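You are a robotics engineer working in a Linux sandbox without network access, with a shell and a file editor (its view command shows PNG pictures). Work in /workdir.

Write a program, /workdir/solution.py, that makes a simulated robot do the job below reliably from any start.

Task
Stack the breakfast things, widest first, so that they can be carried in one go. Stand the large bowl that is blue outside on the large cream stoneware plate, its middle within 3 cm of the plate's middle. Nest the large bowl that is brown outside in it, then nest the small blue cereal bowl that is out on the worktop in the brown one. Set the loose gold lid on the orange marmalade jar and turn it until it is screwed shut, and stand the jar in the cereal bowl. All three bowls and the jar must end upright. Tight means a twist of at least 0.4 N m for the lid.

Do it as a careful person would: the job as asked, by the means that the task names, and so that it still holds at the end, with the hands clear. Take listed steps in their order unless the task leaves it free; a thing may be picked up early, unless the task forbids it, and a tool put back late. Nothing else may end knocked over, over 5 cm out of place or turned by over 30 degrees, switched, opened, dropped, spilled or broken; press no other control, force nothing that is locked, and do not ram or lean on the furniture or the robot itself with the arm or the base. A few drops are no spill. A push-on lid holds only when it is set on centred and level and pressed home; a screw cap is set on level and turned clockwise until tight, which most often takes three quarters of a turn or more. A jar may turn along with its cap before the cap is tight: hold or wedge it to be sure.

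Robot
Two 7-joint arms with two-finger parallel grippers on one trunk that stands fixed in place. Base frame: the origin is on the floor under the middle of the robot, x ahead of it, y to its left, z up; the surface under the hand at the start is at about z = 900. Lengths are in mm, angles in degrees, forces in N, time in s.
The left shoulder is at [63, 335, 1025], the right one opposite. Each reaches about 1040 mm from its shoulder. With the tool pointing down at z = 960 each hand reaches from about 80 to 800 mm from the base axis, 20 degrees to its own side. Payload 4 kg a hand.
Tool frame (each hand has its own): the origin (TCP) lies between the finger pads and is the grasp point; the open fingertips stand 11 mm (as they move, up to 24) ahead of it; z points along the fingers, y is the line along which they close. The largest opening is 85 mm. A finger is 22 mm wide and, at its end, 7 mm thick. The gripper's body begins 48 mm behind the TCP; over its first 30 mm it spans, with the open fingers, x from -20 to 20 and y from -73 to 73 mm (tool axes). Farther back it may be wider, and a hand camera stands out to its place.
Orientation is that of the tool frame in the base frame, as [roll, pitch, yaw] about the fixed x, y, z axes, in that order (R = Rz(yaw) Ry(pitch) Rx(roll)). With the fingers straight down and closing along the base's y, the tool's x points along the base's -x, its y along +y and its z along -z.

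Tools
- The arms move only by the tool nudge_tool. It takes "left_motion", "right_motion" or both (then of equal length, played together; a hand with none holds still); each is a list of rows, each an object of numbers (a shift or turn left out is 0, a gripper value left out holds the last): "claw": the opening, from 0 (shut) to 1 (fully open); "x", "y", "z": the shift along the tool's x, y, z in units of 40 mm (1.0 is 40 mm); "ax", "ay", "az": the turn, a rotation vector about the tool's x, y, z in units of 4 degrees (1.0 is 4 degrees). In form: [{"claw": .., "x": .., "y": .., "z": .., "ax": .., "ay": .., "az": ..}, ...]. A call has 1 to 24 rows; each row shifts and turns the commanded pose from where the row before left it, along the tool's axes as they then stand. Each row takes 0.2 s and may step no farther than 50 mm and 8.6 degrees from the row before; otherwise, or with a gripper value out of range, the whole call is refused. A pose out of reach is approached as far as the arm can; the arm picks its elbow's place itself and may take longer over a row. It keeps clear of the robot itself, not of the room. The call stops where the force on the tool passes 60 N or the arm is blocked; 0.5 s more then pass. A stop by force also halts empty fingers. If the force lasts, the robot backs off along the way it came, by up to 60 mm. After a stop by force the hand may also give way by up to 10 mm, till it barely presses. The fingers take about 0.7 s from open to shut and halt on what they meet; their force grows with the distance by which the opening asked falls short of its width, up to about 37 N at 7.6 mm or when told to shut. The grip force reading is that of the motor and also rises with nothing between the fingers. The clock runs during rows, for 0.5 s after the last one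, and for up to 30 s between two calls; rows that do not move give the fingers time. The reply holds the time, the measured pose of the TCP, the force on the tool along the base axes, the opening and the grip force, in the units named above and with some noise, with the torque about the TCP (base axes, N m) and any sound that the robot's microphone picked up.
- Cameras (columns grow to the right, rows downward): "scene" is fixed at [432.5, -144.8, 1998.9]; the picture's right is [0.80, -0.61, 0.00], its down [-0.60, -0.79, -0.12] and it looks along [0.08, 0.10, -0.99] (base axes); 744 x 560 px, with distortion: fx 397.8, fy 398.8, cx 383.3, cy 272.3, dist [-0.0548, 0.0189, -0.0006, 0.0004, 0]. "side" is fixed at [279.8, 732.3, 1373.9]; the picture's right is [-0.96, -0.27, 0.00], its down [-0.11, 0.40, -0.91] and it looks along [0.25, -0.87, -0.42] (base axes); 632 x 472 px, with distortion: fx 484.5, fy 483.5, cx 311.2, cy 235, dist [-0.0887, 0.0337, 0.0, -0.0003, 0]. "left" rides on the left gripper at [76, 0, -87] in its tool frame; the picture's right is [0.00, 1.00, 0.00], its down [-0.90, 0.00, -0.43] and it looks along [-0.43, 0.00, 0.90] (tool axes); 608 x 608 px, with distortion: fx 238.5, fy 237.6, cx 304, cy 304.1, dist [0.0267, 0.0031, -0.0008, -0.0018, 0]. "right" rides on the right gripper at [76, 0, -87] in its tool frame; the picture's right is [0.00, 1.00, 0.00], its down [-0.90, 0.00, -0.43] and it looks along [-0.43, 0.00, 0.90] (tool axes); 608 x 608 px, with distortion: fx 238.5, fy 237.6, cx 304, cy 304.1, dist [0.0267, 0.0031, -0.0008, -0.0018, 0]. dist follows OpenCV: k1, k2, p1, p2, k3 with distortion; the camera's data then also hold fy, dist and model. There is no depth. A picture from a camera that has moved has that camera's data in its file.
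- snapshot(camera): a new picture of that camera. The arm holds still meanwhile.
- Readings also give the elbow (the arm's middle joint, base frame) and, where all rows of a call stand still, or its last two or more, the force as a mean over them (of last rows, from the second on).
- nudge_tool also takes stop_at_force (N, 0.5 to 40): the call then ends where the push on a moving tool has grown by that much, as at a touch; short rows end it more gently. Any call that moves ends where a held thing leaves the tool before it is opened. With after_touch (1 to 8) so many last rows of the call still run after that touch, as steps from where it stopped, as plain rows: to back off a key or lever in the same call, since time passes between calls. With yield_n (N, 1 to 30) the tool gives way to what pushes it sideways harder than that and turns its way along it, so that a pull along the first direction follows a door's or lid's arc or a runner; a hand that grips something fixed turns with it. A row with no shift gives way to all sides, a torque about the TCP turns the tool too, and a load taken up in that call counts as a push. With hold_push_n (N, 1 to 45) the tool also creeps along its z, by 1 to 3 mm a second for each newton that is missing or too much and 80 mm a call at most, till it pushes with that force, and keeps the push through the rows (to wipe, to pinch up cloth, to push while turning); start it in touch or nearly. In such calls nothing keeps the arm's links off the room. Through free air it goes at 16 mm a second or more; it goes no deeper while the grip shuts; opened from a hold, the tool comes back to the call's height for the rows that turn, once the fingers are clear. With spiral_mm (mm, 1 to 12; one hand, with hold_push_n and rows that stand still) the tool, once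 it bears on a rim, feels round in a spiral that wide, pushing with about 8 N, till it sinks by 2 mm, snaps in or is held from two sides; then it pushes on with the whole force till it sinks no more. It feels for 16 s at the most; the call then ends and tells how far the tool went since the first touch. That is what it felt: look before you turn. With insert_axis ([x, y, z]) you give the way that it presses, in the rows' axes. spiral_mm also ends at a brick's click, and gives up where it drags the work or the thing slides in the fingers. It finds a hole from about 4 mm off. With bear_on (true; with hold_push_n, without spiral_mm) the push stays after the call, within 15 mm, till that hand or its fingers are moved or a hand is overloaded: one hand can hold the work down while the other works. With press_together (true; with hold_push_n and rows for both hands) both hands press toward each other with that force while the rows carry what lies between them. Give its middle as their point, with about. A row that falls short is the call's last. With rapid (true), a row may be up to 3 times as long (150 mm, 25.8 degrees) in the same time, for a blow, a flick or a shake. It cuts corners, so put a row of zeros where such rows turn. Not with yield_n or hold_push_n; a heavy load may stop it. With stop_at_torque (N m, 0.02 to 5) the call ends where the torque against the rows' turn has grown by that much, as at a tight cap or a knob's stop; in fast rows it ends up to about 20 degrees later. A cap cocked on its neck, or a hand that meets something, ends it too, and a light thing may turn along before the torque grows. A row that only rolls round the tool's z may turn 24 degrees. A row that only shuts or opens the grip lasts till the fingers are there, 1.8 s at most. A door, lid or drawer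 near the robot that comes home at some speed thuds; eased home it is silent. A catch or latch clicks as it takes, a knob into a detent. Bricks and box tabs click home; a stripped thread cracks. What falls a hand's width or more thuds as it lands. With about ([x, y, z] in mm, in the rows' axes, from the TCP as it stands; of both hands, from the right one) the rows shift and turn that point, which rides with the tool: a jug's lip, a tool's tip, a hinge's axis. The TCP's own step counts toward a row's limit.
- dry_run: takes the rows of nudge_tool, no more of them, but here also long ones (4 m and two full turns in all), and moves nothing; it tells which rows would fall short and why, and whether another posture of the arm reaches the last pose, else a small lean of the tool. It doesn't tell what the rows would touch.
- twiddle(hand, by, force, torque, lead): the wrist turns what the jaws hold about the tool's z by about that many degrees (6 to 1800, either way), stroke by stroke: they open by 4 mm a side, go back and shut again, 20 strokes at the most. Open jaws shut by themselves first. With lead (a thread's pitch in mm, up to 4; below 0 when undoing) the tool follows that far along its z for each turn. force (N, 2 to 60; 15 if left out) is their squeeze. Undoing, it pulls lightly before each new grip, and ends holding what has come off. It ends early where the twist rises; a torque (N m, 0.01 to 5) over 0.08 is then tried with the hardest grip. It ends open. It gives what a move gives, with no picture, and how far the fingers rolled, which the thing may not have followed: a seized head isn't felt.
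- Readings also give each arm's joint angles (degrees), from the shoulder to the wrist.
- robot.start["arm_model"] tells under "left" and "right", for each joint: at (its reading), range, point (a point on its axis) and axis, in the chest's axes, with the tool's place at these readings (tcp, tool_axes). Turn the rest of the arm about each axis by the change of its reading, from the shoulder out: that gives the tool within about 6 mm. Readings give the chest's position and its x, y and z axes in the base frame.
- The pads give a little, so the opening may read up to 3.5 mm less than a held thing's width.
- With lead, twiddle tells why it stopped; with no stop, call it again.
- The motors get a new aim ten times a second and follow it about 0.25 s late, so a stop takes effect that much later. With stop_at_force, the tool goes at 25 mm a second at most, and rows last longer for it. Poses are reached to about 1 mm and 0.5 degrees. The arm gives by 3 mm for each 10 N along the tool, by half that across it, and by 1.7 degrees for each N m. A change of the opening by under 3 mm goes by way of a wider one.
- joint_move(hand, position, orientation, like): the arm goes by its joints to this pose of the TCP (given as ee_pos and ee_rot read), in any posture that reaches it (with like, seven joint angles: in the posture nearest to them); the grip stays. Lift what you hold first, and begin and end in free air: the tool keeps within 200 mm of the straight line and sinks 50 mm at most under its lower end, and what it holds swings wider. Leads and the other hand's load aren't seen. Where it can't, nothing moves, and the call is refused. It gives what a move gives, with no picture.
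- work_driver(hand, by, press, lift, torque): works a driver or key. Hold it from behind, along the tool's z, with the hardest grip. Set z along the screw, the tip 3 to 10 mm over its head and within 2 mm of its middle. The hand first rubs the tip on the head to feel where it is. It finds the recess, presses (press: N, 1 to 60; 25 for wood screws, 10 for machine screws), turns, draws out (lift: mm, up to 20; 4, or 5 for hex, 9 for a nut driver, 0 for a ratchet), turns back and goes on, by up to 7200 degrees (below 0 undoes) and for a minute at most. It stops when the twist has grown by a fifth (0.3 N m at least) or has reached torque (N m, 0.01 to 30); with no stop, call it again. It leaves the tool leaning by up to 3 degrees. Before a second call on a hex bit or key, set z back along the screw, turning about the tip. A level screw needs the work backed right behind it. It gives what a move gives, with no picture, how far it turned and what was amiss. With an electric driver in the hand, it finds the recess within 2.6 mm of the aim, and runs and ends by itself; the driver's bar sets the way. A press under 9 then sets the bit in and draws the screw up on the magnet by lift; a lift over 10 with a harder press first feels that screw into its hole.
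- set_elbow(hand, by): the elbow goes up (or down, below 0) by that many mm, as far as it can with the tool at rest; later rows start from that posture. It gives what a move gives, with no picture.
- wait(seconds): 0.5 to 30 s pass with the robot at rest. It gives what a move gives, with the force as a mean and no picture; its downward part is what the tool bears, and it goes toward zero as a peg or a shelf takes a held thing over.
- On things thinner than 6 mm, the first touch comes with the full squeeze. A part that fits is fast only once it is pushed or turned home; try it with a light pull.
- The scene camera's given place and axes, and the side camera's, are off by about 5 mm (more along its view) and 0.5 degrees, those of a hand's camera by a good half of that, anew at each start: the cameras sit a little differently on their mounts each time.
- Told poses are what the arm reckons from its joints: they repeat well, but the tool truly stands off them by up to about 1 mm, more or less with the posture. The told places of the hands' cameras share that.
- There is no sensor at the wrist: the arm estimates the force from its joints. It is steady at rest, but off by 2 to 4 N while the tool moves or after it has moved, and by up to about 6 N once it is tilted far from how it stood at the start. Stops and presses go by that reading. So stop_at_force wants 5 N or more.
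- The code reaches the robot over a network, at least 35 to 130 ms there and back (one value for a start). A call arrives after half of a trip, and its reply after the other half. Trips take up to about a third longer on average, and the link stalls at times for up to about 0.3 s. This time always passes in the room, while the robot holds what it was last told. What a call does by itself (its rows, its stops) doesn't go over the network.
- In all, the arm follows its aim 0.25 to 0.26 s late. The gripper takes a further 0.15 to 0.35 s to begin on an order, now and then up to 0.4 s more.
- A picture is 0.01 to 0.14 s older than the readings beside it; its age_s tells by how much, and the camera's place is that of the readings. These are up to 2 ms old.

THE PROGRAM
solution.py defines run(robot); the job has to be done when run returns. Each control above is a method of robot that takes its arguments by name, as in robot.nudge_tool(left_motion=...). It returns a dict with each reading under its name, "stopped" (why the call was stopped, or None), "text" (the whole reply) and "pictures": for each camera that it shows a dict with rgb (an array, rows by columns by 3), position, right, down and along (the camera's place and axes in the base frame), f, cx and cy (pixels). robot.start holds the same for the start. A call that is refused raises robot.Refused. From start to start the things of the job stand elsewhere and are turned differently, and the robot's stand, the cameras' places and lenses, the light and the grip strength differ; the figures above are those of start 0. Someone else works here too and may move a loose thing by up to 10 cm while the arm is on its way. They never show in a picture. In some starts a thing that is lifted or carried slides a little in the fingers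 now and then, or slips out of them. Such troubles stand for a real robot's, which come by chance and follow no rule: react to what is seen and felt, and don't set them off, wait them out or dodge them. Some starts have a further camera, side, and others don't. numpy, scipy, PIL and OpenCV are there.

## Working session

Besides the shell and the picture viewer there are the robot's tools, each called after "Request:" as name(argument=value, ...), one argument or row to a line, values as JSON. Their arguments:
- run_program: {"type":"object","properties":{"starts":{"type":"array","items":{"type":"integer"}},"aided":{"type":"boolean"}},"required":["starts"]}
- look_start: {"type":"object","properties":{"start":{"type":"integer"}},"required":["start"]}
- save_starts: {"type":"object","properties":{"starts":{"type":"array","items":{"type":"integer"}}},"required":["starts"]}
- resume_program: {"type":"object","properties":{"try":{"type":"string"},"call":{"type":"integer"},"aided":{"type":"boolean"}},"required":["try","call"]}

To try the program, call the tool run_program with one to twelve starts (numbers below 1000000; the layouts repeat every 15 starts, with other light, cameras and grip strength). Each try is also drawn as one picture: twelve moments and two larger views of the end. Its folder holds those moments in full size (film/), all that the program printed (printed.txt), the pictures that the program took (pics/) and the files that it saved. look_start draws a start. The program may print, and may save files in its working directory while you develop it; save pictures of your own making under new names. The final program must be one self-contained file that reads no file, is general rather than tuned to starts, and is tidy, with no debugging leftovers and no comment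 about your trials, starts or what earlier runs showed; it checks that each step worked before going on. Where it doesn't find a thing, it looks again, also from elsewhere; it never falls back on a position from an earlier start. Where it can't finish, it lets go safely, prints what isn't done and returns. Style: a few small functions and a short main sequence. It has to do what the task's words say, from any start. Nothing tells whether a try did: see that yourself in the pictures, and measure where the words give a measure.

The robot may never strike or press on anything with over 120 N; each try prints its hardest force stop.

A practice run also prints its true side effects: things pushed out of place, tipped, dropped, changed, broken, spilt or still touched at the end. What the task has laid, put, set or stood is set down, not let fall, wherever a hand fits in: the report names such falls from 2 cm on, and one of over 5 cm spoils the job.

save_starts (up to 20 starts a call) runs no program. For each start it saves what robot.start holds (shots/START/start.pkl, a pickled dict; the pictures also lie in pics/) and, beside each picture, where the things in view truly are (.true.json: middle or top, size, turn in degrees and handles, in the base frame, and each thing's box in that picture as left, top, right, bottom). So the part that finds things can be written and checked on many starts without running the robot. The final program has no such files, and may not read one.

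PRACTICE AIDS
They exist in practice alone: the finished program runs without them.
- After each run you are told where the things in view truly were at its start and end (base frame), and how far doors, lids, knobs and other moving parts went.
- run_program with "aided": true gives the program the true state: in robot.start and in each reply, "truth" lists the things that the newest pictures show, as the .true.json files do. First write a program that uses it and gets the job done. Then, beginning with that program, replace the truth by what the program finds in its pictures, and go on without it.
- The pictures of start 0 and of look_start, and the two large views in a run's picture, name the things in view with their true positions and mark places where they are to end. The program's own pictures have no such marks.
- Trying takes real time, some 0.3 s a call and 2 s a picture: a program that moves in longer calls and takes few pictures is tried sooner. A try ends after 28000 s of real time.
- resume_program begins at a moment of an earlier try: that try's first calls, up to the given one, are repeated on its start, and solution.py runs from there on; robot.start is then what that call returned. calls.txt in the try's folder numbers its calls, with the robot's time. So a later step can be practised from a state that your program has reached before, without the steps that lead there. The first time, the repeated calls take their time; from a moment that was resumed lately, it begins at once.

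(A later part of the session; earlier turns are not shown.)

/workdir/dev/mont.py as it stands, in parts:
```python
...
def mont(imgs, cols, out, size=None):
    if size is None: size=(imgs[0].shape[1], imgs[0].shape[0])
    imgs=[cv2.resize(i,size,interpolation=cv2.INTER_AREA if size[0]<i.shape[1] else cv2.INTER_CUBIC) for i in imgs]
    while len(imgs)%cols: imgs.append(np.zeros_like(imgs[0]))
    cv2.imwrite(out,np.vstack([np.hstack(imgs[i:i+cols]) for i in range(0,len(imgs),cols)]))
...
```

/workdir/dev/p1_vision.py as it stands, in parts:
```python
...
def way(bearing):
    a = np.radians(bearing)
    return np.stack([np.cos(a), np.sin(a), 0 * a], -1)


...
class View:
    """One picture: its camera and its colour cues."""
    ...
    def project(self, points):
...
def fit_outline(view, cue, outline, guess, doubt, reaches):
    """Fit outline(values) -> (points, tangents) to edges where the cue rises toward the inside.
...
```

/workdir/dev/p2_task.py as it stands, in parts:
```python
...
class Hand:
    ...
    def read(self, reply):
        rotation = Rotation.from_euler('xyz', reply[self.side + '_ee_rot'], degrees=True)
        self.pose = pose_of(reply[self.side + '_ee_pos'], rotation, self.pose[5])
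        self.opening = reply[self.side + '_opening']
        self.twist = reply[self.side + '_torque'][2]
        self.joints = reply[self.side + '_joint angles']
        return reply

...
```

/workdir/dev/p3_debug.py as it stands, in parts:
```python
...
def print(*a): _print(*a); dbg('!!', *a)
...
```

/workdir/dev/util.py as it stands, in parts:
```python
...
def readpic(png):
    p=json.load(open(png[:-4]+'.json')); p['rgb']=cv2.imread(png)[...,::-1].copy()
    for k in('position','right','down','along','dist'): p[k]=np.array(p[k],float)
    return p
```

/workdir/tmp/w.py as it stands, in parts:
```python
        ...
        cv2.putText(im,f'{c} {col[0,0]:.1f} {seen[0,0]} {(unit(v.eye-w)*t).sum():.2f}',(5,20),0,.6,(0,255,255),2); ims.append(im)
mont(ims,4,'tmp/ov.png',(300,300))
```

Request:
run_program(
  starts=[100,101,102,103,104,105,106,107,108,109,110,111],
)

```text
start 100: the program ran to its end; ended at 354 s after 220 calls; force stops 0; side effects: none; picture: runs/033_start100/film.png
truly, at the start (base frame, mm): serving bowl middle [370.0, 220.0, 950.0], turned -90.0 degrees; large stoneware plate middle [390.0, -50.0, 912.0], turned -90.0 degrees; serving bowl middle [367.0, -397.0, 950.0], turned -97.0 degrees; serving bowl top [370.0, 220.0, 908.0], turned -90.0 degrees; cereal bowl middle [745.0, 163.0, 934.0], turned -122.0 degrees; serving bowl brown top [367.0, -397.0, 908.0], turned -97.0 degrees; orange marmalade jar middle [580.0, 40.0, 951.0], turned -90.0 degrees; dirty bowl top [745.0, 163.0, 908.0], turned -122.0 degrees; mug middle [350.0, 432.0, 947.0], turned -90.0 degrees; lid middle [580.0, 180.0, 907.0], turned -90.0 degrees; wall cupboard light button middle [711.0, 10.0, 1406.0], slid to -0.0 (shut 0.0,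 open 2.0)
truly, at the end (base frame, mm): serving bowl middle [390.0, -40.0, 958.0], turned -149.0 degrees; large stoneware plate middle [390.0, -50.0, 912.0], turned -90.0 degrees; serving bowl middle [389.0, -39.0, 987.0], turned -80.0 degrees; serving bowl top [390.0, -40.0, 916.0], turned -149.0 degrees; cereal bowl middle [386.0, -36.0, 979.0], turned -143.0 degrees; serving bowl brown top [389.0, -39.0, 945.0], turned -80.0 degrees; orange marmalade jar middle [387.0, -36.0, 1004.0], turned -92.0 degrees; dirty bowl top [386.0, -36.0, 953.0], turned -143.0 degrees; mug middle [350.0, 432.0, 947.0], turned -90.0 degrees; notepad middle [547.0, -420.0, 904.0], turned -90.0 degrees; lid middle [387.0, -36.0, 1052.0], turned 0.0 degrees; sink plug middle [530.0, 495.0, 914.0], turned -90.0 degrees; mug middle [575.0, -590.0, 947.0], turned -120.0 degrees; sponge middle [652.0, 413.0, 916.0]; block of cheese middle [673.0, -449.0, 924.0], turned -70.0 degrees; saucer middle [672.0, -447.0, 910.0], turned -90.0 degrees
truly, parts that move: wall cupboard light button slides from 0 (shut) to 2 (open) mm: -0 at the start, -0 to -0 on the way, -0 at the end; washing-up liquid flip lid turns from 0 (shut) to 150 (open) degrees: -0 at the start, -0 to -0 on the way, -0 at the end; spray bottle trigger turns from 0 (shut) to 20 (open) degrees: -0 at the start, -0 to -0 on the way, -0 at the end
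All done.

start 101: the program ran to its end; ended at 370 s after 228 calls; force stops 0; side effects: none; picture: runs/033_start101/film.png
truly, at the start (base frame, mm): serving bowl middle [415.0, 149.0, 950.0], turned -83.0 degrees; large stoneware plate middle [433.0, -158.0, 912.0], turned -177.0 degrees; serving bowl middle [399.0, -437.0, 950.0], turned 98.0 degrees; serving bowl top [415.0, 149.0, 908.0], turned -83.0 degrees; cereal bowl middle [821.0, 94.0, 934.0], turned -177.0 degrees; serving bowl brown top [399.0, -437.0, 908.0], turned 98.0 degrees; orange marmalade jar middle [630.0, -10.0, 951.0], turned -90.0 degrees; dirty bowl top [821.0, 94.0, 908.0], turned -177.0 degrees; mug middle [400.0, 382.0, 947.0], turned -90.0 degrees; lid middle [630.0, 130.0, 907.0], turned -90.0 degrees
truly, at the end (base frame, mm): serving bowl middle [437.0, -156.0, 958.0], turned -103.0 degrees; large stoneware plate middle [433.0, -158.0, 912.0], turned -177.0 degrees; serving bowl middle [437.0, -156.0, 982.0], turned 118.0 degrees; cereal bowl middle [435.0, -154.0, 974.0], turned 165.0 degrees; serving bowl brown top [436.0, -157.0, 940.0], turned 118.0 degrees; orange marmalade jar middle [435.0, -153.0, 999.0], turned -92.0 degrees; dirty bowl top [434.0, -154.0, 948.0], turned 165.0 degrees; mug middle [400.0, 382.0, 947.0], turned -90.0 degrees; lid middle [436.0, -153.0, 1047.0], turned 3.0 degrees; sink plug middle [580.0, 445.0, 914.0], turned -90.0 degrees; notepad middle [597.0, -470.0, 904.0], turned -90.0 degrees
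truly, parts that move: spray bottle trigger turns from 0 (shut) to 20 (open) degrees: -0 at the start, -0 to -0 on the way, -0 at the end; washing-up liquid flip lid turns from 0 (shut) to 150 (open) degrees: -0 at the start, -0 to -0 on the way, -0 at the end; wall cupboard light button slides from 0 (shut) to 2 (open) mm: -0 at the start, -0 to -0 on the way, -0 at the end
All done.

start 102: the program ran to its end; ended at 390 s after 246 calls; force stops 0; side effects: none; picture: runs/033_start102/film.png
truly, at the start (base frame, mm): serving bowl middle [370.0, 220.0, 950.0], turned -90.0 degrees; large stoneware plate middle [390.0, -50.0, 912.0], turned -90.0 degrees; serving bowl middle [334.0, -385.0, 950.0], turned -2.0 degrees; serving bowl top [370.0, 220.0, 908.0], turned -90.0 degrees; cereal bowl middle [709.0, 168.0, 934.0], turned 175.0 degrees; serving bowl brown top [334.0, -385.0, 908.0], turned -2.0 degrees; orange marmalade jar middle [580.0, 40.0, 951.0], turned -90.0 degrees; dirty bowl top [709.0, 168.0, 908.0], turned 175.0 degrees; lid middle [580.0, 180.0, 907.0], turned -90.0 degrees; mug middle [350.0, 432.0, 947.0], turned -90.0 degrees; notepad middle [547.0, -420.0, 904.0], turned -90.0 degrees
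truly, at the end (base frame, mm): serving bowl middle [393.0, -50.0, 958.0], turned -144.0 degrees; large stoneware plate middle [390.0, -50.0, 912.0], turned -90.0 degrees; serving bowl middle [392.0, -51.0, 981.0], turned 17.0 degrees; serving bowl top [393.0, -50.0, 916.0], turned -144.0 degrees; cereal bowl middle [390.0, -48.0, 973.0], turned 170.0 degrees; serving bowl brown top [392.0, -52.0, 939.0], turned 17.0 degrees; orange marmalade jar middle [391.0, -47.0, 999.0], turned -92.0 degrees; dirty bowl top [389.0, -49.0, 947.0], turned 170.0 degrees; mug middle [350.0, 432.0, 947.0], turned -90.0 degrees; lid middle [391.0, -46.0, 1047.0], turned -2.0 degrees; notepad middle [547.0, -420.0, 904.0], turned -90.0 degrees; sink plug middle [530.0, 495.0, 914.0], turned -90.0 degrees; mug middle [575.0, -590.0, 947.0], turned -120.0 degrees; sponge middle [652.0, 413.0, 916.0]; block of cheese middle [672.0, -449.0, 924.0], turned -70.0 degrees; saucer middle [672.0, -447.0, 910.0], turned -90.0 degrees
truly, parts that move: washing-up liquid flip lid turns from 0 (shut) to 150 (open) degrees: -0 at the start, -0 to -0 on the way, -0 at the end; spray bottle trigger turns from 0 (shut) to 20 (open) degrees: -0 at the start, -0 to -0 on the way, -0 at the end
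All done.

start 103: the program ran to its end; ended at 356 s after 221 calls; force stops 0; side effects: none; picture: runs/033_start103/film.png
truly, at the start (base frame, mm): serving bowl middle [450.0, 262.0, 950.0], turned 1.0 degrees; large stoneware plate middle [490.0, 0.0, 912.0], turned -90.0 degrees; serving bowl middle [446.0, -333.0, 950.0], turned -113.0 degrees; serving bowl top [450.0, 262.0, 908.0], turned 1.0 degrees; cereal bowl middle [875.0, 220.0, 934.0], turned -90.0 degrees; serving bowl brown top [446.0, -333.0, 908.0], turned -113.0 degrees; orange marmalade jar middle [680.0, 90.0, 951.0], turned -90.0 degrees; dirty bowl top [875.0, 220.0, 908.0], turned -90.0 degrees; mug middle [450.0, 482.0, 947.0], turned -90.0 degrees
truly, at the end (base frame, mm): serving bowl middle [489.0, 7.0, 958.0], turned -8.0 degrees; large stoneware plate middle [490.0, 0.0, 912.0], turned -90.0 degrees; serving bowl middle [489.0, 7.0, 986.0], turned -95.0 degrees; cereal bowl middle [487.0, 9.0, 978.0], turned -109.0 degrees; serving bowl brown top [488.0, 6.0, 944.0], turned -95.0 degrees; orange marmalade jar middle [488.0, 9.0, 1004.0], turned -98.0 degrees; dirty bowl top [486.0, 9.0, 952.0], turned -109.0 degrees; mug middle [450.0, 482.0, 947.0], turned -90.0 degrees; lid middle [488.0, 10.0, 1052.0], turned 5.0 degrees; notepad middle [647.0, -370.0, 904.0], turned -90.0 degrees; dish brush middle [450.0, -650.0, 920.0], turned -90.0 degrees; sink plug middle [630.0, 545.0, 914.0], turned -90.0 degrees
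truly, parts that move: washing-up liquid flip lid turns from 0 (shut) to 150 (open) degrees: -0 at the start, -0 to -0 on the way, -0 at the end; spray bottle trigger turns from 0 (shut) to 20 (open) degrees: -0 at the start, -0 to -0 on the way, -0 at the end
All done.

start 104: the program ran to its end; ended at 355 s after 219 calls; force stops 0; side effects: none; picture: runs/033_start104/film.png
truly, at the start (base frame, mm): serving bowl middle [396.0, 170.0, 950.0], turned -180.0 degrees; large stoneware plate middle [440.0, -100.0, 912.0], turned -90.0 degrees; serving bowl middle [394.0, -396.0, 950.0], turned -94.0 degrees; serving bowl top [396.0, 170.0, 908.0], turned -180.0 degrees; cereal bowl middle [799.0, 126.0, 934.0], turned 69.0 degrees; serving bowl brown top [394.0, -396.0, 908.0], turned -94.0 degrees; orange marmalade jar middle [630.0, -10.0, 951.0], turned -90.0 degrees; dirty bowl top [799.0, 126.0, 908.0], turned 69.0 degrees; mug middle [400.0, 382.0, 947.0], turned -90.0 degrees; lid middle [630.0, 130.0, 907.0], turned -90.0 degrees
truly, at the end (base frame, mm): serving bowl middle [437.0, -97.0, 958.0], turned 132.0 degrees; large stoneware plate middle [440.0, -100.0, 912.0], turned -90.0 degrees; serving bowl middle [436.0, -97.0, 986.0], turned -75.0 degrees; cereal bowl middle [435.0, -97.0, 978.0], turned 50.0 degrees; serving bowl brown top [435.0, -97.0, 944.0], turned -75.0 degrees; orange marmalade jar middle [437.0, -96.0, 1005.0], turned -95.0 degrees; dirty bowl top [435.0, -97.0, 952.0], turned 50.0 degrees; mug middle [400.0, 382.0, 947.0], turned -90.0 degrees; lid middle [436.0, -97.0, 1053.0], turned -1.0 degrees; sink plug middle [580.0, 445.0, 914.0], turned -90.0 degrees; notepad middle [597.0, -470.0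, 904.0], turned -90.0 degrees
truly, parts that move: washing-up liquid flip lid turns from 0 (shut) to 150 (open) degrees: -0 at the start, -0 to -0 on the way, -0 at the end; spray bottle trigger turns from 0 (shut) to 20 (open) degrees: -0 at the start, -0 to -0 on the way, -0 at the end; wall cupboard light button slides from 0 (shut) to 2 (open) mm: -0 at the start, -0 to -0 on the way, -0 at the end
All done.

start 105: the program ran to its end; ended at 365 s after 216 calls; force stops 0; side effects: none; picture: runs/033_start105/film.png
truly, at the start (base frame, mm): serving bowl middle [420.0, 170.0, 950.0], turned -90.0 degrees; large stoneware plate middle [440.0, -100.0, 912.0], turned -90.0 degrees; serving bowl middle [420.0, -380.0, 950.0], turned -90.0 degrees; serving bowl top [420.0, 170.0, 908.0], turned -90.0 degrees; cereal bowl middle [821.0, 100.0, 934.0], turned -83.0 degrees; serving bowl brown top [420.0, -380.0, 908.0], turned -90.0 degrees; orange marmalade jar middle [630.0, -10.0, 951.0], turned -90.0 degrees; dirty bowl top [821.0, 100.0, 908.0], turned -83.0 degrees; mug middle [400.0, 382.0, 947.0], turned -90.0 degrees; lid middle [630.0, 130.0, 907.0], turned -90.0 degrees
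truly, at the end (base frame, mm): serving bowl middle [442.0, -95.0, 958.0], turned -133.0 degrees; large stoneware plate middle [440.0, -100.0, 912.0], turned -90.0 degrees; serving bowl middle [441.0, -95.0, 980.0], turned -73.0 degrees; cereal bowl middle [439.0, -94.0, 972.0], turned -106.0 degrees; serving bowl brown top [440.0, -96.0, 938.0], turned -73.0 degrees; orange marmalade jar middle [439.0, -94.0, 998.0], turned -93.0 degrees; dirty bowl top [438.0, -95.0, 946.0], turned -106.0 degrees; mug middle [400.0, 382.0, 947.0], turned -90.0 degrees; lid middle [441.0, -94.0, 1046.0], turned 1.0 degrees; sink plug middle [580.0, 445.0, 914.0], turned -90.0 degrees; notepad middle [597.0, -470.0, 904.0], turned -90.0 degrees
truly, parts that move: spray bottle trigger turns from 0 (shut) to 20 (open) degrees: -0 at the start, -0 to -0 on the way, -0 at the end; washing-up liquid flip lid turns from 0 (shut) to 150 (open) degrees: -0 at the start, -0 to -0 on the way, -0 at the end; wall cupboard light button slides from 0 (shut) to 2 (open) mm: -0 at the start, -0 to -0 on the way, -0 at the end
All done.

start 106: the program ran to its end; ended at 397 s after 242 calls; force stops 0; side effects: none; picture: runs/033_start106/film.png
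truly, at the start (base frame, mm): serving bowl middle [457.0, 231.0, 950.0], turned -91.0 degrees; large stoneware plate middle [427.0, -60.0, 912.0], turned 85.0 degrees; serving bowl middle [411.0, -441.0, 950.0], turned 9.0 degrees; serving bowl top [457.0, 231.0, 908.0], turned -91.0 degrees; cereal bowl middle [793.0, 174.0, 934.0], turned -88.0 degrees; serving bowl brown top [411.0, -441.0, 908.0], turned 9.0 degrees; orange marmalade jar middle [630.0, 40.0, 951.0], turned -90.0 degrees; dirty bowl top [793.0, 174.0, 908.0], turned -88.0 degrees; lid middle [630.0, 180.0, 907.0], turned -90.0 degrees; mug middle [400.0, 432.0, 947.0], turned -90.0 degrees
truly, at the end (base frame, mm): serving bowl middle [439.0, -53.0, 958.0], turned -95.0 degrees; large stoneware plate middle [427.0, -60.0, 912.0], turned 85.0 degrees; serving bowl middle [438.0, -54.0, 986.0], turned 32.0 degrees; serving bowl top [439.0, -53.0, 916.0], turned -95.0 degrees; cereal bowl middle [439.0, -55.0, 978.0], turned -110.0 degrees; serving bowl brown top [437.0, -55.0, 944.0], turned 32.0 degrees; orange marmalade jar middle [440.0, -53.0, 1004.0], turned -93.0 degrees; dirty bowl top [439.0, -55.0, 952.0], turned -110.0 degrees; mug middle [400.0, 432.0, 947.0], turned -90.0 degrees; lid middle [441.0, -53.0, 1052.0], turned -1.0 degrees; notepad middle [597.0, -420.0, 904.0], turned -90.0 degrees; sink plug middle [580.0, 495.0, 914.0], turned -90.0 degrees; mug middle [625.0, -590.0, 947.0], turned -120.0 degrees
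truly, parts that move: wall cupboard light button slides from 0 (shut) to 2 (open) mm: -0 at the start, -0 to -0 on the way, -0 at the end; washing-up liquid flip lid turns from 0 (shut) to 150 (open) degrees: -0 at the start, -0 to -0 on the way, -0 at the end; spray bottle trigger turns from 0 (shut) to 20 (open) degrees: -0 at the start, -0 to -0 on the way, -0 at the end
Trouble: the brown bowl stands askew
All done.

start 107: the program ran to its end; ended at 383 s after 241 calls; force stops 0; side effects: none; picture: runs/033_start107/film.png
truly, at the start (base frame, mm): serving bowl middle [470.0, 270.0, 950.0], turned -90.0 degrees; large stoneware plate middle [490.0, 0.0, 912.0], turned -90.0 degrees; serving bowl middle [470.0, -280.0, 950.0], turned -90.0 degrees; serving bowl top [470.0, 270.0, 908.0], turned -90.0 degrees; cereal bowl middle [808.0, 250.0, 934.0], turned 93.0 degrees; serving bowl brown top [470.0, -280.0, 908.0], turned -90.0 degrees; orange marmalade jar middle [680.0, 90.0, 951.0], turned -90.0 degrees; dirty bowl top [808.0, 250.0, 908.0], turned 93.0 degrees; mug middle [450.0, 482.0, 947.0], turned -90.0 degrees
truly, at the end (base frame, mm): serving bowl middle [490.0, 4.0, 958.0], turned -98.0 degrees; large stoneware plate middle [490.0, 0.0, 912.0], turned -90.0 degrees; serving bowl middle [489.0, 3.0, 982.0], turned -77.0 degrees; cereal bowl middle [489.0, 3.0, 974.0], turned 71.0 degrees; orange marmalade jar middle [490.0, 5.0, 999.0], turned -94.0 degrees; dirty bowl top [488.0, 3.0, 948.0], turned 71.0 degrees; mug middle [450.0, 482.0, 947.0], turned -90.0 degrees; lid middle [491.0, 4.0, 1047.0], turned 4.0 degrees; notepad middle [647.0, -370.0, 904.0], turned -90.0 degrees; dish brush middle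 [450.0, -650.0, 920.0], turned -90.0 degrees; sink plug middle [630.0, 545.0, 914.0], turned -90.0 degrees
truly, parts that move: spray bottle trigger turns from 0 (shut) to 20 (open) degrees: -0 at the start, -0 to -0 on the way, -0 at the end; washing-up liquid flip lid turns from 0 (shut) to 150 (open) degrees: -0 at the start, -0 to -0 on the way, -0 at the end; wall cupboard light button slides from 0 (shut) to 2 (open) mm: -0 at the start, -0 to -0 on the way, -0 at the end
Trouble: the jar has slid in the fingers
All done.

start 108: the program ran to its end; ended at 390 s after 229 calls; force stops 0; side effects: none; picture: runs/033_start108/film.png
truly, at the start (base frame, mm): serving bowl middle [340.0, 183.0, 950.0], turned -95.0 degrees; large stoneware plate middle [390.0, -100.0, 912.0], turned -90.0 degrees; serving bowl middle [364.0, -439.0, 950.0], turned 95.0 degrees; serving bowl top [340.0, 183.0, 908.0], turned -95.0 degrees; cereal bowl middle [775.0, 120.0, 934.0], turned -90.0 degrees; serving bowl brown top [364.0, -439.0, 908.0], turned 95.0 degrees; orange marmalade jar middle [580.0, -10.0, 951.0], turned -90.0 degrees; dirty bowl top [775.0, 120.0, 908.0], turned -90.0 degrees; mug middle [350.0, 382.0, 947.0], turned -90.0 degrees; lid middle [580.0, 130.0, 907.0], turned -90.0 degrees; wall cupboard light button middle [711.0, -40.0, 1406.0], slid to -0.0 (shut 0.0, open 2.0)
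truly, at the end (base frame, mm): serving bowl middle [395.0, -104.0, 958.0], turned -146.0 degrees; large stoneware plate middle [392.0, -107.0, 912.0], turned -92.0 degrees; serving bowl middle [395.0, -105.0, 983.0], turned 117.0 degrees; cereal bowl middle [394.0, -105.0, 975.0], turned -109.0 degrees; serving bowl brown top [394.0, -105.0, 941.0], turned 117.0 degrees; orange marmalade jar middle [393.0, -104.0, 1001.0], turned -95.0 degrees; dirty bowl top [393.0, -105.0, 949.0], turned -109.0 degrees; mug middle [350.0, 382.0, 947.0], turned -90.0 degrees; lid middle [394.0, -104.0, 1049.0], turned 14.0 degrees; sink plug middle [530.0, 445.0, 914.0], turned -90.0 degrees; notepad middle [547.0, -470.0, 904.0], turned -90.0 degrees; sponge middle [652.0, 363.0, 916.0]; mug middle [575.0, -640.0, 947.0], turned -120.0 degrees; block of cheese middle [672.0, -499.0, 924.0], turned -70.0 degrees
truly, parts that move: wall cupboard light button slides from 0 (shut) to 2 (open) mm: -0 at the start, -0 to -0 on the way, -0 at the end; washing-up liquid flip lid turns from 0 (shut) to 150 (open) degrees: -0 at the start, -0 to -0 on the way, -0 at the end; spray bottle trigger turns from 0 (shut) to 20 (open) degrees: -0 at the start, -0 to -0 on the way, -0 at the end
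All done.

start 109: the program ran to its end; ended at 350 s after 224 calls; force stops 0; side effects: none; picture: runs/033_start109/film.png
truly, at the start (base frame, mm): serving bowl middle [470.0, 220.0, 950.0], turned -90.0 degrees; large stoneware plate middle [468.0, -63.0, 912.0], turned 88.0 degrees; serving bowl middle [450.0, -415.0, 950.0], turned -176.0 degrees; serving bowl top [470.0, 220.0, 908.0], turned -90.0 degrees; cereal bowl middle [850.0, 154.0, 934.0], turned 162.0 degrees; serving bowl brown top [450.0, -415.0, 908.0], turned -176.0 degrees; orange marmalade jar middle [680.0, 40.0, 951.0], turned -90.0 degrees; dirty bowl top [850.0, 154.0, 908.0], turned 162.0 degrees; mug middle [450.0, 432.0, 947.0], turned -90.0 degrees; lid middle [680.0, 180.0, 907.0], turned -90.0 degrees
truly, at the end (base frame, mm): serving bowl middle [466.0, -62.0, 958.0], turned -112.0 degrees; large stoneware plate middle [468.0, -63.0, 912.0], turned 88.0 degrees; serving bowl middle [466.0, -62.0, 983.0], turned -156.0 degrees; cereal bowl middle [462.0, -59.0, 975.0], turned 144.0 degrees; serving bowl brown top [466.0, -62.0, 941.0], turned -156.0 degrees; orange marmalade jar middle [462.0, -59.0, 1001.0], turned -90.0 degrees; dirty bowl top [462.0, -59.0, 949.0], turned 144.0 degrees; mug middle [450.0, 432.0, 947.0], turned -90.0 degrees; lid middle [463.0, -59.0, 1049.0], turned 1.0 degrees; notepad middle [647.0, -420.0, 904.0], turned -90.0 degrees; sink plug middle [630.0, 495.0, 914.0], turned -90.0 degrees
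truly, parts that move: washing-up liquid flip lid turns from 0 (shut) to 150 (open) degrees: -0 at the start, -0 to -0 on the way, -0 at the end; spray bottle trigger turns from 0 (shut) to 20 (open) degrees: -0 at the start, -0 to -0 on the way, -0 at the end; wall cupboard light button slides from 0 (shut) to 2 (open) mm: -0 at the start, -0 to -0 on the way, -0 at the end
All done.

start 110: the program ran to its end; ended at 444 s after 270 calls; force stops 0; side effects: none; picture: runs/033_start110/film.png
truly, at the start (base frame, mm): serving bowl middle [359.0, 234.0, 950.0], turned 92.0 degrees; large stoneware plate middle [390.0, -50.0, 912.0], turned -90.0 degrees; serving bowl middle [339.0, -441.0, 950.0], turned -97.0 degrees; serving bowl top [359.0, 234.0, 908.0], turned 92.0 degrees; cereal bowl middle [730.0, 181.0, 934.0], turned 12.0 degrees; serving bowl brown top [339.0, -441.0, 908.0], turned -97.0 degrees; orange marmalade jar middle [580.0, 40.0, 951.0], turned -90.0 degrees; dirty bowl top [730.0, 181.0, 908.0], turned 12.0 degrees; lid middle [580.0, 180.0, 907.0], turned -90.0 degrees; mug middle [350.0, 432.0, 947.0], turned -90.0 degrees; wall cupboard light button middle [711.0, 10.0, 1406.0], slid to -0.0 (shut 0.0, open 2.0); notepad middle [547.0, -420.0, 904.0], turned -90.0 degrees
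truly, at the end (base frame, mm): serving bowl middle [382.0, -48.0, 958.0], turned 27.0 degrees; large stoneware plate middle [390.0, -50.0, 912.0], turned -90.0 degrees; serving bowl middle [380.0, -49.0, 982.0], turned -75.0 degrees; serving bowl top [382.0, -48.0, 916.0], turned 27.0 degrees; cereal bowl middle [378.0, -45.0, 974.0], turned -10.0 degrees; serving bowl brown top [379.0, -50.0, 940.0], turned -75.0 degrees; orange marmalade jar middle [378.0, -43.0, 1000.0], turned -116.0 degrees; dirty bowl top [377.0, -45.0, 948.0], turned -10.0 degrees; mug middle [350.0, 432.0, 947.0], turned -90.0 degrees; lid middle [380.0, -42.0, 1048.0], turned 8.0 degrees; notepad middle [547.0, -420.0, 904.0], turned -90.0 degrees; sink plug middle [530.0, 495.0, 914.0], turned -90.0 degrees; mug middle [575.0, -590.0, 947.0], turned -120.0 degrees; sponge middle [652.0, 413.0, 916.0]; block of cheese middle [672.0, -449.0, 924.0], turned -70.0 degrees; saucer middle [672.0, -447.0, 910.0], turned -90.0 degrees
truly, parts that move: wall cupboard light button slides from 0 (shut) to 2 (open) mm: -0 at the start, -0 to -0 on the way, -0 at the end; washing-up liquid flip lid turns from 0 (shut) to 150 (open) degrees: -0 at the start, -0 to -0 on the way, -0 at the end; spray bottle trigger turns from 0 (shut) to 20 (open) degrees: -0 at the start, -0 to -0 on the way, -0 at the end
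Trouble: the brown bowl has slid in the fingers
Trouble: the jar is not in the fingers
All done.

start 111: the program ran to its end; ended at 376 s after 217 calls; force stops 0; side effects: none; picture: runs/033_start111/film.png
truly, at the start (base frame, mm): serving bowl middle [420.0, 220.0, 950.0], turned -90.0 degrees; large stoneware plate middle [440.0, -50.0, 912.0], turned -90.0 degrees; serving bowl middle [387.0, -353.0, 950.0], turned 156.0 degrees; serving bowl top [420.0, 220.0, 908.0], turned -90.0 degrees; cereal bowl middle [801.0, 180.0, 934.0], turned -12.0 degrees; serving bowl brown top [387.0, -353.0, 908.0], turned 156.0 degrees; orange marmalade jar middle [630.0, 40.0, 951.0], turned -90.0 degrees; dirty bowl top [801.0, 180.0, 908.0], turned -12.0 degrees; mug middle [400.0, 432.0, 947.0], turned -90.0 degrees; lid middle [630.0, 180.0, 907.0], turned -90.0 degrees
truly, at the end (base frame, mm): serving bowl middle [443.0, -47.0, 958.0], turned -139.0 degrees; large stoneware plate middle [440.0, -50.0, 912.0], turned -90.0 degrees; serving bowl middle [442.0, -48.0, 980.0], turned 161.0 degrees; serving bowl top [443.0, -47.0, 916.0], turned -139.0 degrees; cereal bowl middle [440.0, -46.0, 972.0], turned -29.0 degrees; serving bowl brown top [441.0, -50.0, 938.0], turned 161.0 degrees; orange marmalade jar middle [441.0, -45.0, 998.0], turned -90.0 degrees; dirty bowl top [439.0, -47.0, 946.0], turned -29.0 degrees; mug middle [400.0, 432.0, 947.0], turned -90.0 degrees; lid middle [441.0, -43.0, 1045.0], turned 4.0 degrees; notepad middle [597.0, -420.0, 904.0], turned -90.0 degrees; sink plug middle [580.0, 495.0, 914.0], turned -90.0 degrees; mug middle [625.0, -590.0, 947.0], turned -120.0 degrees
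truly, parts that move: washing-up liquid flip lid turns from 0 (shut) to 150 (open) degrees: -0 at the start, -0 to -0 on the way, -0 at the end; spray bottle trigger turns from 0 (shut) to 20 (open) degrees: -0 at the start, -0 to -0 on the way, -0 at the end; wall cupboard light button slides from 0 (shut) to 2 (open) mm: -0 at the start, -0 to -0 on the way, -0 at the end
All done.
```

View /workdir/runs/033_start108/film.png

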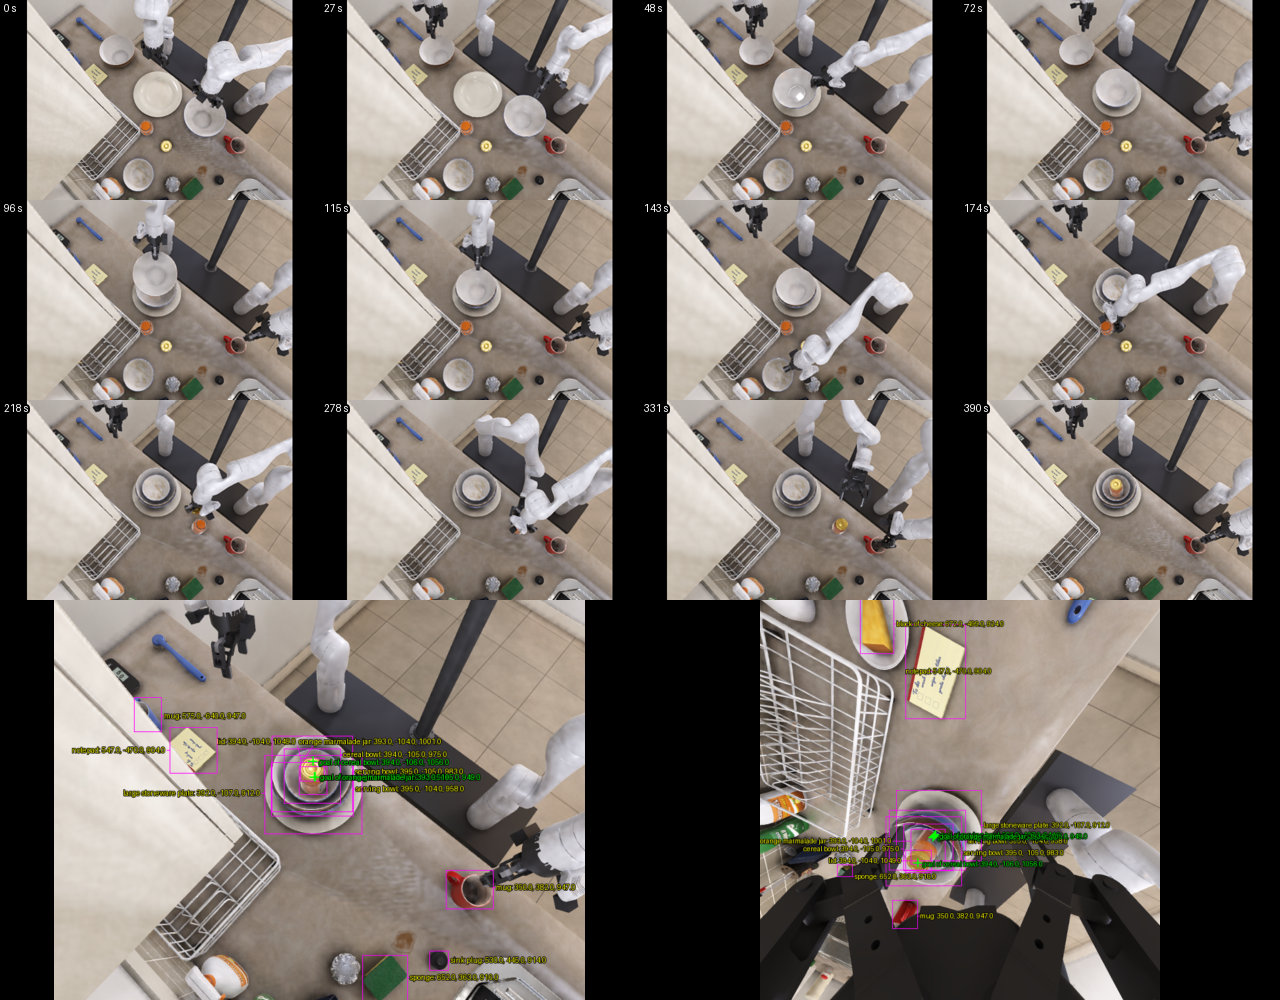

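```bash
cd /workdir && ls runs/033_start108 runs/033_start108/film | tr '\n' ' '; head -5 runs/033_start108/calls.txt | cut -c1-250; ls runs/033_start108/pics | grep -c true
```

```text
runs/033_start108: calls.txt film film.png pics printed.txt solution.py  runs/033_start108/film: 00_0s.png 01_27s.png 02_48s.png 03_72s.png 04_96s.png 05_115s.png 06_143s.png 07_174s.png 08_218s.png 09_278s.png 10_331s.png 11_390s.png 1 6.6 s nudge_tool
2 12.0 s nudge_tool
3 16.5 s nudge_tool
4 21.0 s nudge_tool
5 25.4 s nudge_tool
0
```

```bash
cd /workdir && cat > tmp/pl.py <<'EOF'
import sys,glob; sys.path.insert(0,'dev')
from util import *
exec(open('dev/p1_vision.py').read())
np.set_printoptions(precision=1,suppress=True)
run='runs/033_start108'
p=readpic(run+'/pics/000_scene.png')
for f in sorted(glob.glob(run+'/film/*.png')):
    im=cv2.imread(f)[...,::-1]
    q=dict(p,rgb=cv2.resize(im,p['rgb'].shape[1::-1]))
    v=View(q); out=way(np.arange(180,400,3))
    r=fit_outline(v,'white',lambda c:(np.r_[c,924]+139.6*out,way(np.arange(180,400,3)+90)),[390,-100],20,(8,4,3))
    print(f.split('/')[-1],im.shape,r[0],round(r[2],2))
EOF
python3 tmp/pl.py
```

```text
00_0s.png (400, 640, 3) [392.6 -74. ] 0.8
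01_27s.png (400, 640, 3) [392.7 -74.4] 0.85
02_48s.png (400, 640, 3) [395.4 -76.9] 0.54
03_72s.png (400, 640, 3) [395.1 -77.8] 0.59
04_96s.png (400, 640, 3) [395.6 -76.1] 0.5
05_115s.png (400, 640, 3) [394.9 -78.1] 0.58
06_143s.png (400, 640, 3) [395.3 -77.4] 0.57
07_174s.png (400, 640, 3) [392.9 -79.6] 0.51
08_218s.png (400, 640, 3) [395.4 -77.3] 0.57
09_278s.png (400, 640, 3) [395.4 -77.3] 0.57
10_331s.png (400, 640, 3) [395.4 -77.3] 0.55
11_390s.png (400, 640, 3) [395.  -77.3] 0.57
```

```bash
cd /workdir && cat > tmp/pl.py <<'EOF'
import sys,glob; sys.path.insert(0,'dev')
from util import *; from mont import mont
exec(open('dev/p1_vision.py').read())
np.set_printoptions(precision=1,suppress=True)
run='runs/033_start108'; ims=[]
for f in sorted(glob.glob(run+'/pics/*_left.png'))[:12]:
    p=readpic(f); v=View(p); im=p['rgb'][...,::-1].copy()
    for c,col in(([390,-100,924],(0,0,255)),([392,-107,924],(0,255,0))):
        for q in v.project(c+139.6*way(np.arange(0,360,4))): cv2.circle(im,tuple(np.round(q).astype(int).tolist()),1,col,-1)
    r=fit_outline(v,'white',lambda c:(np.r_[c,924]+139.6*way(np.arange(0,360,3)),way(np.arange(0,360,3)+90)),[391,-103],20,(8,4,3))
    print(f.split('/')[-1],r[0],round(r[1],2),round(r[2],2)); cv2.putText(im,f.split('/')[-1],(5,25),0,0.8,(0,255,255),2); ims.append(im)
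mont(ims,4,'tmp/ov.png',(400,400))
EOF
python3 tmp/pl.py
```

```text
000_left.png [394.7 -95.3] 1.0 1.0
011_left.png [389.2 -97.5] 1.0 0.24
018_left.png [388.4 -96. ] 1.0 0.13
021_left.png [393.7 -96.6] 1.0 0.11
023_left.png [390.9 -95.7] 1.0 0.19
025_left.png [ 376.2 -113.8] 1.0 0.25
029_left.png [ 389.3 -111.9] 1.0 0.45
038_left.png [ 388.2 -111.8] 1.0 0.56
039_left.png [ 388.2 -111.7] 1.0 0.56
100_left.png [ 395.1 -105. ] 0.42 0.18
103_left.png [ 408.9 -120.6] 0.48 0.32
109_left.png [395.7 -99.9] 0.22 0.04
```

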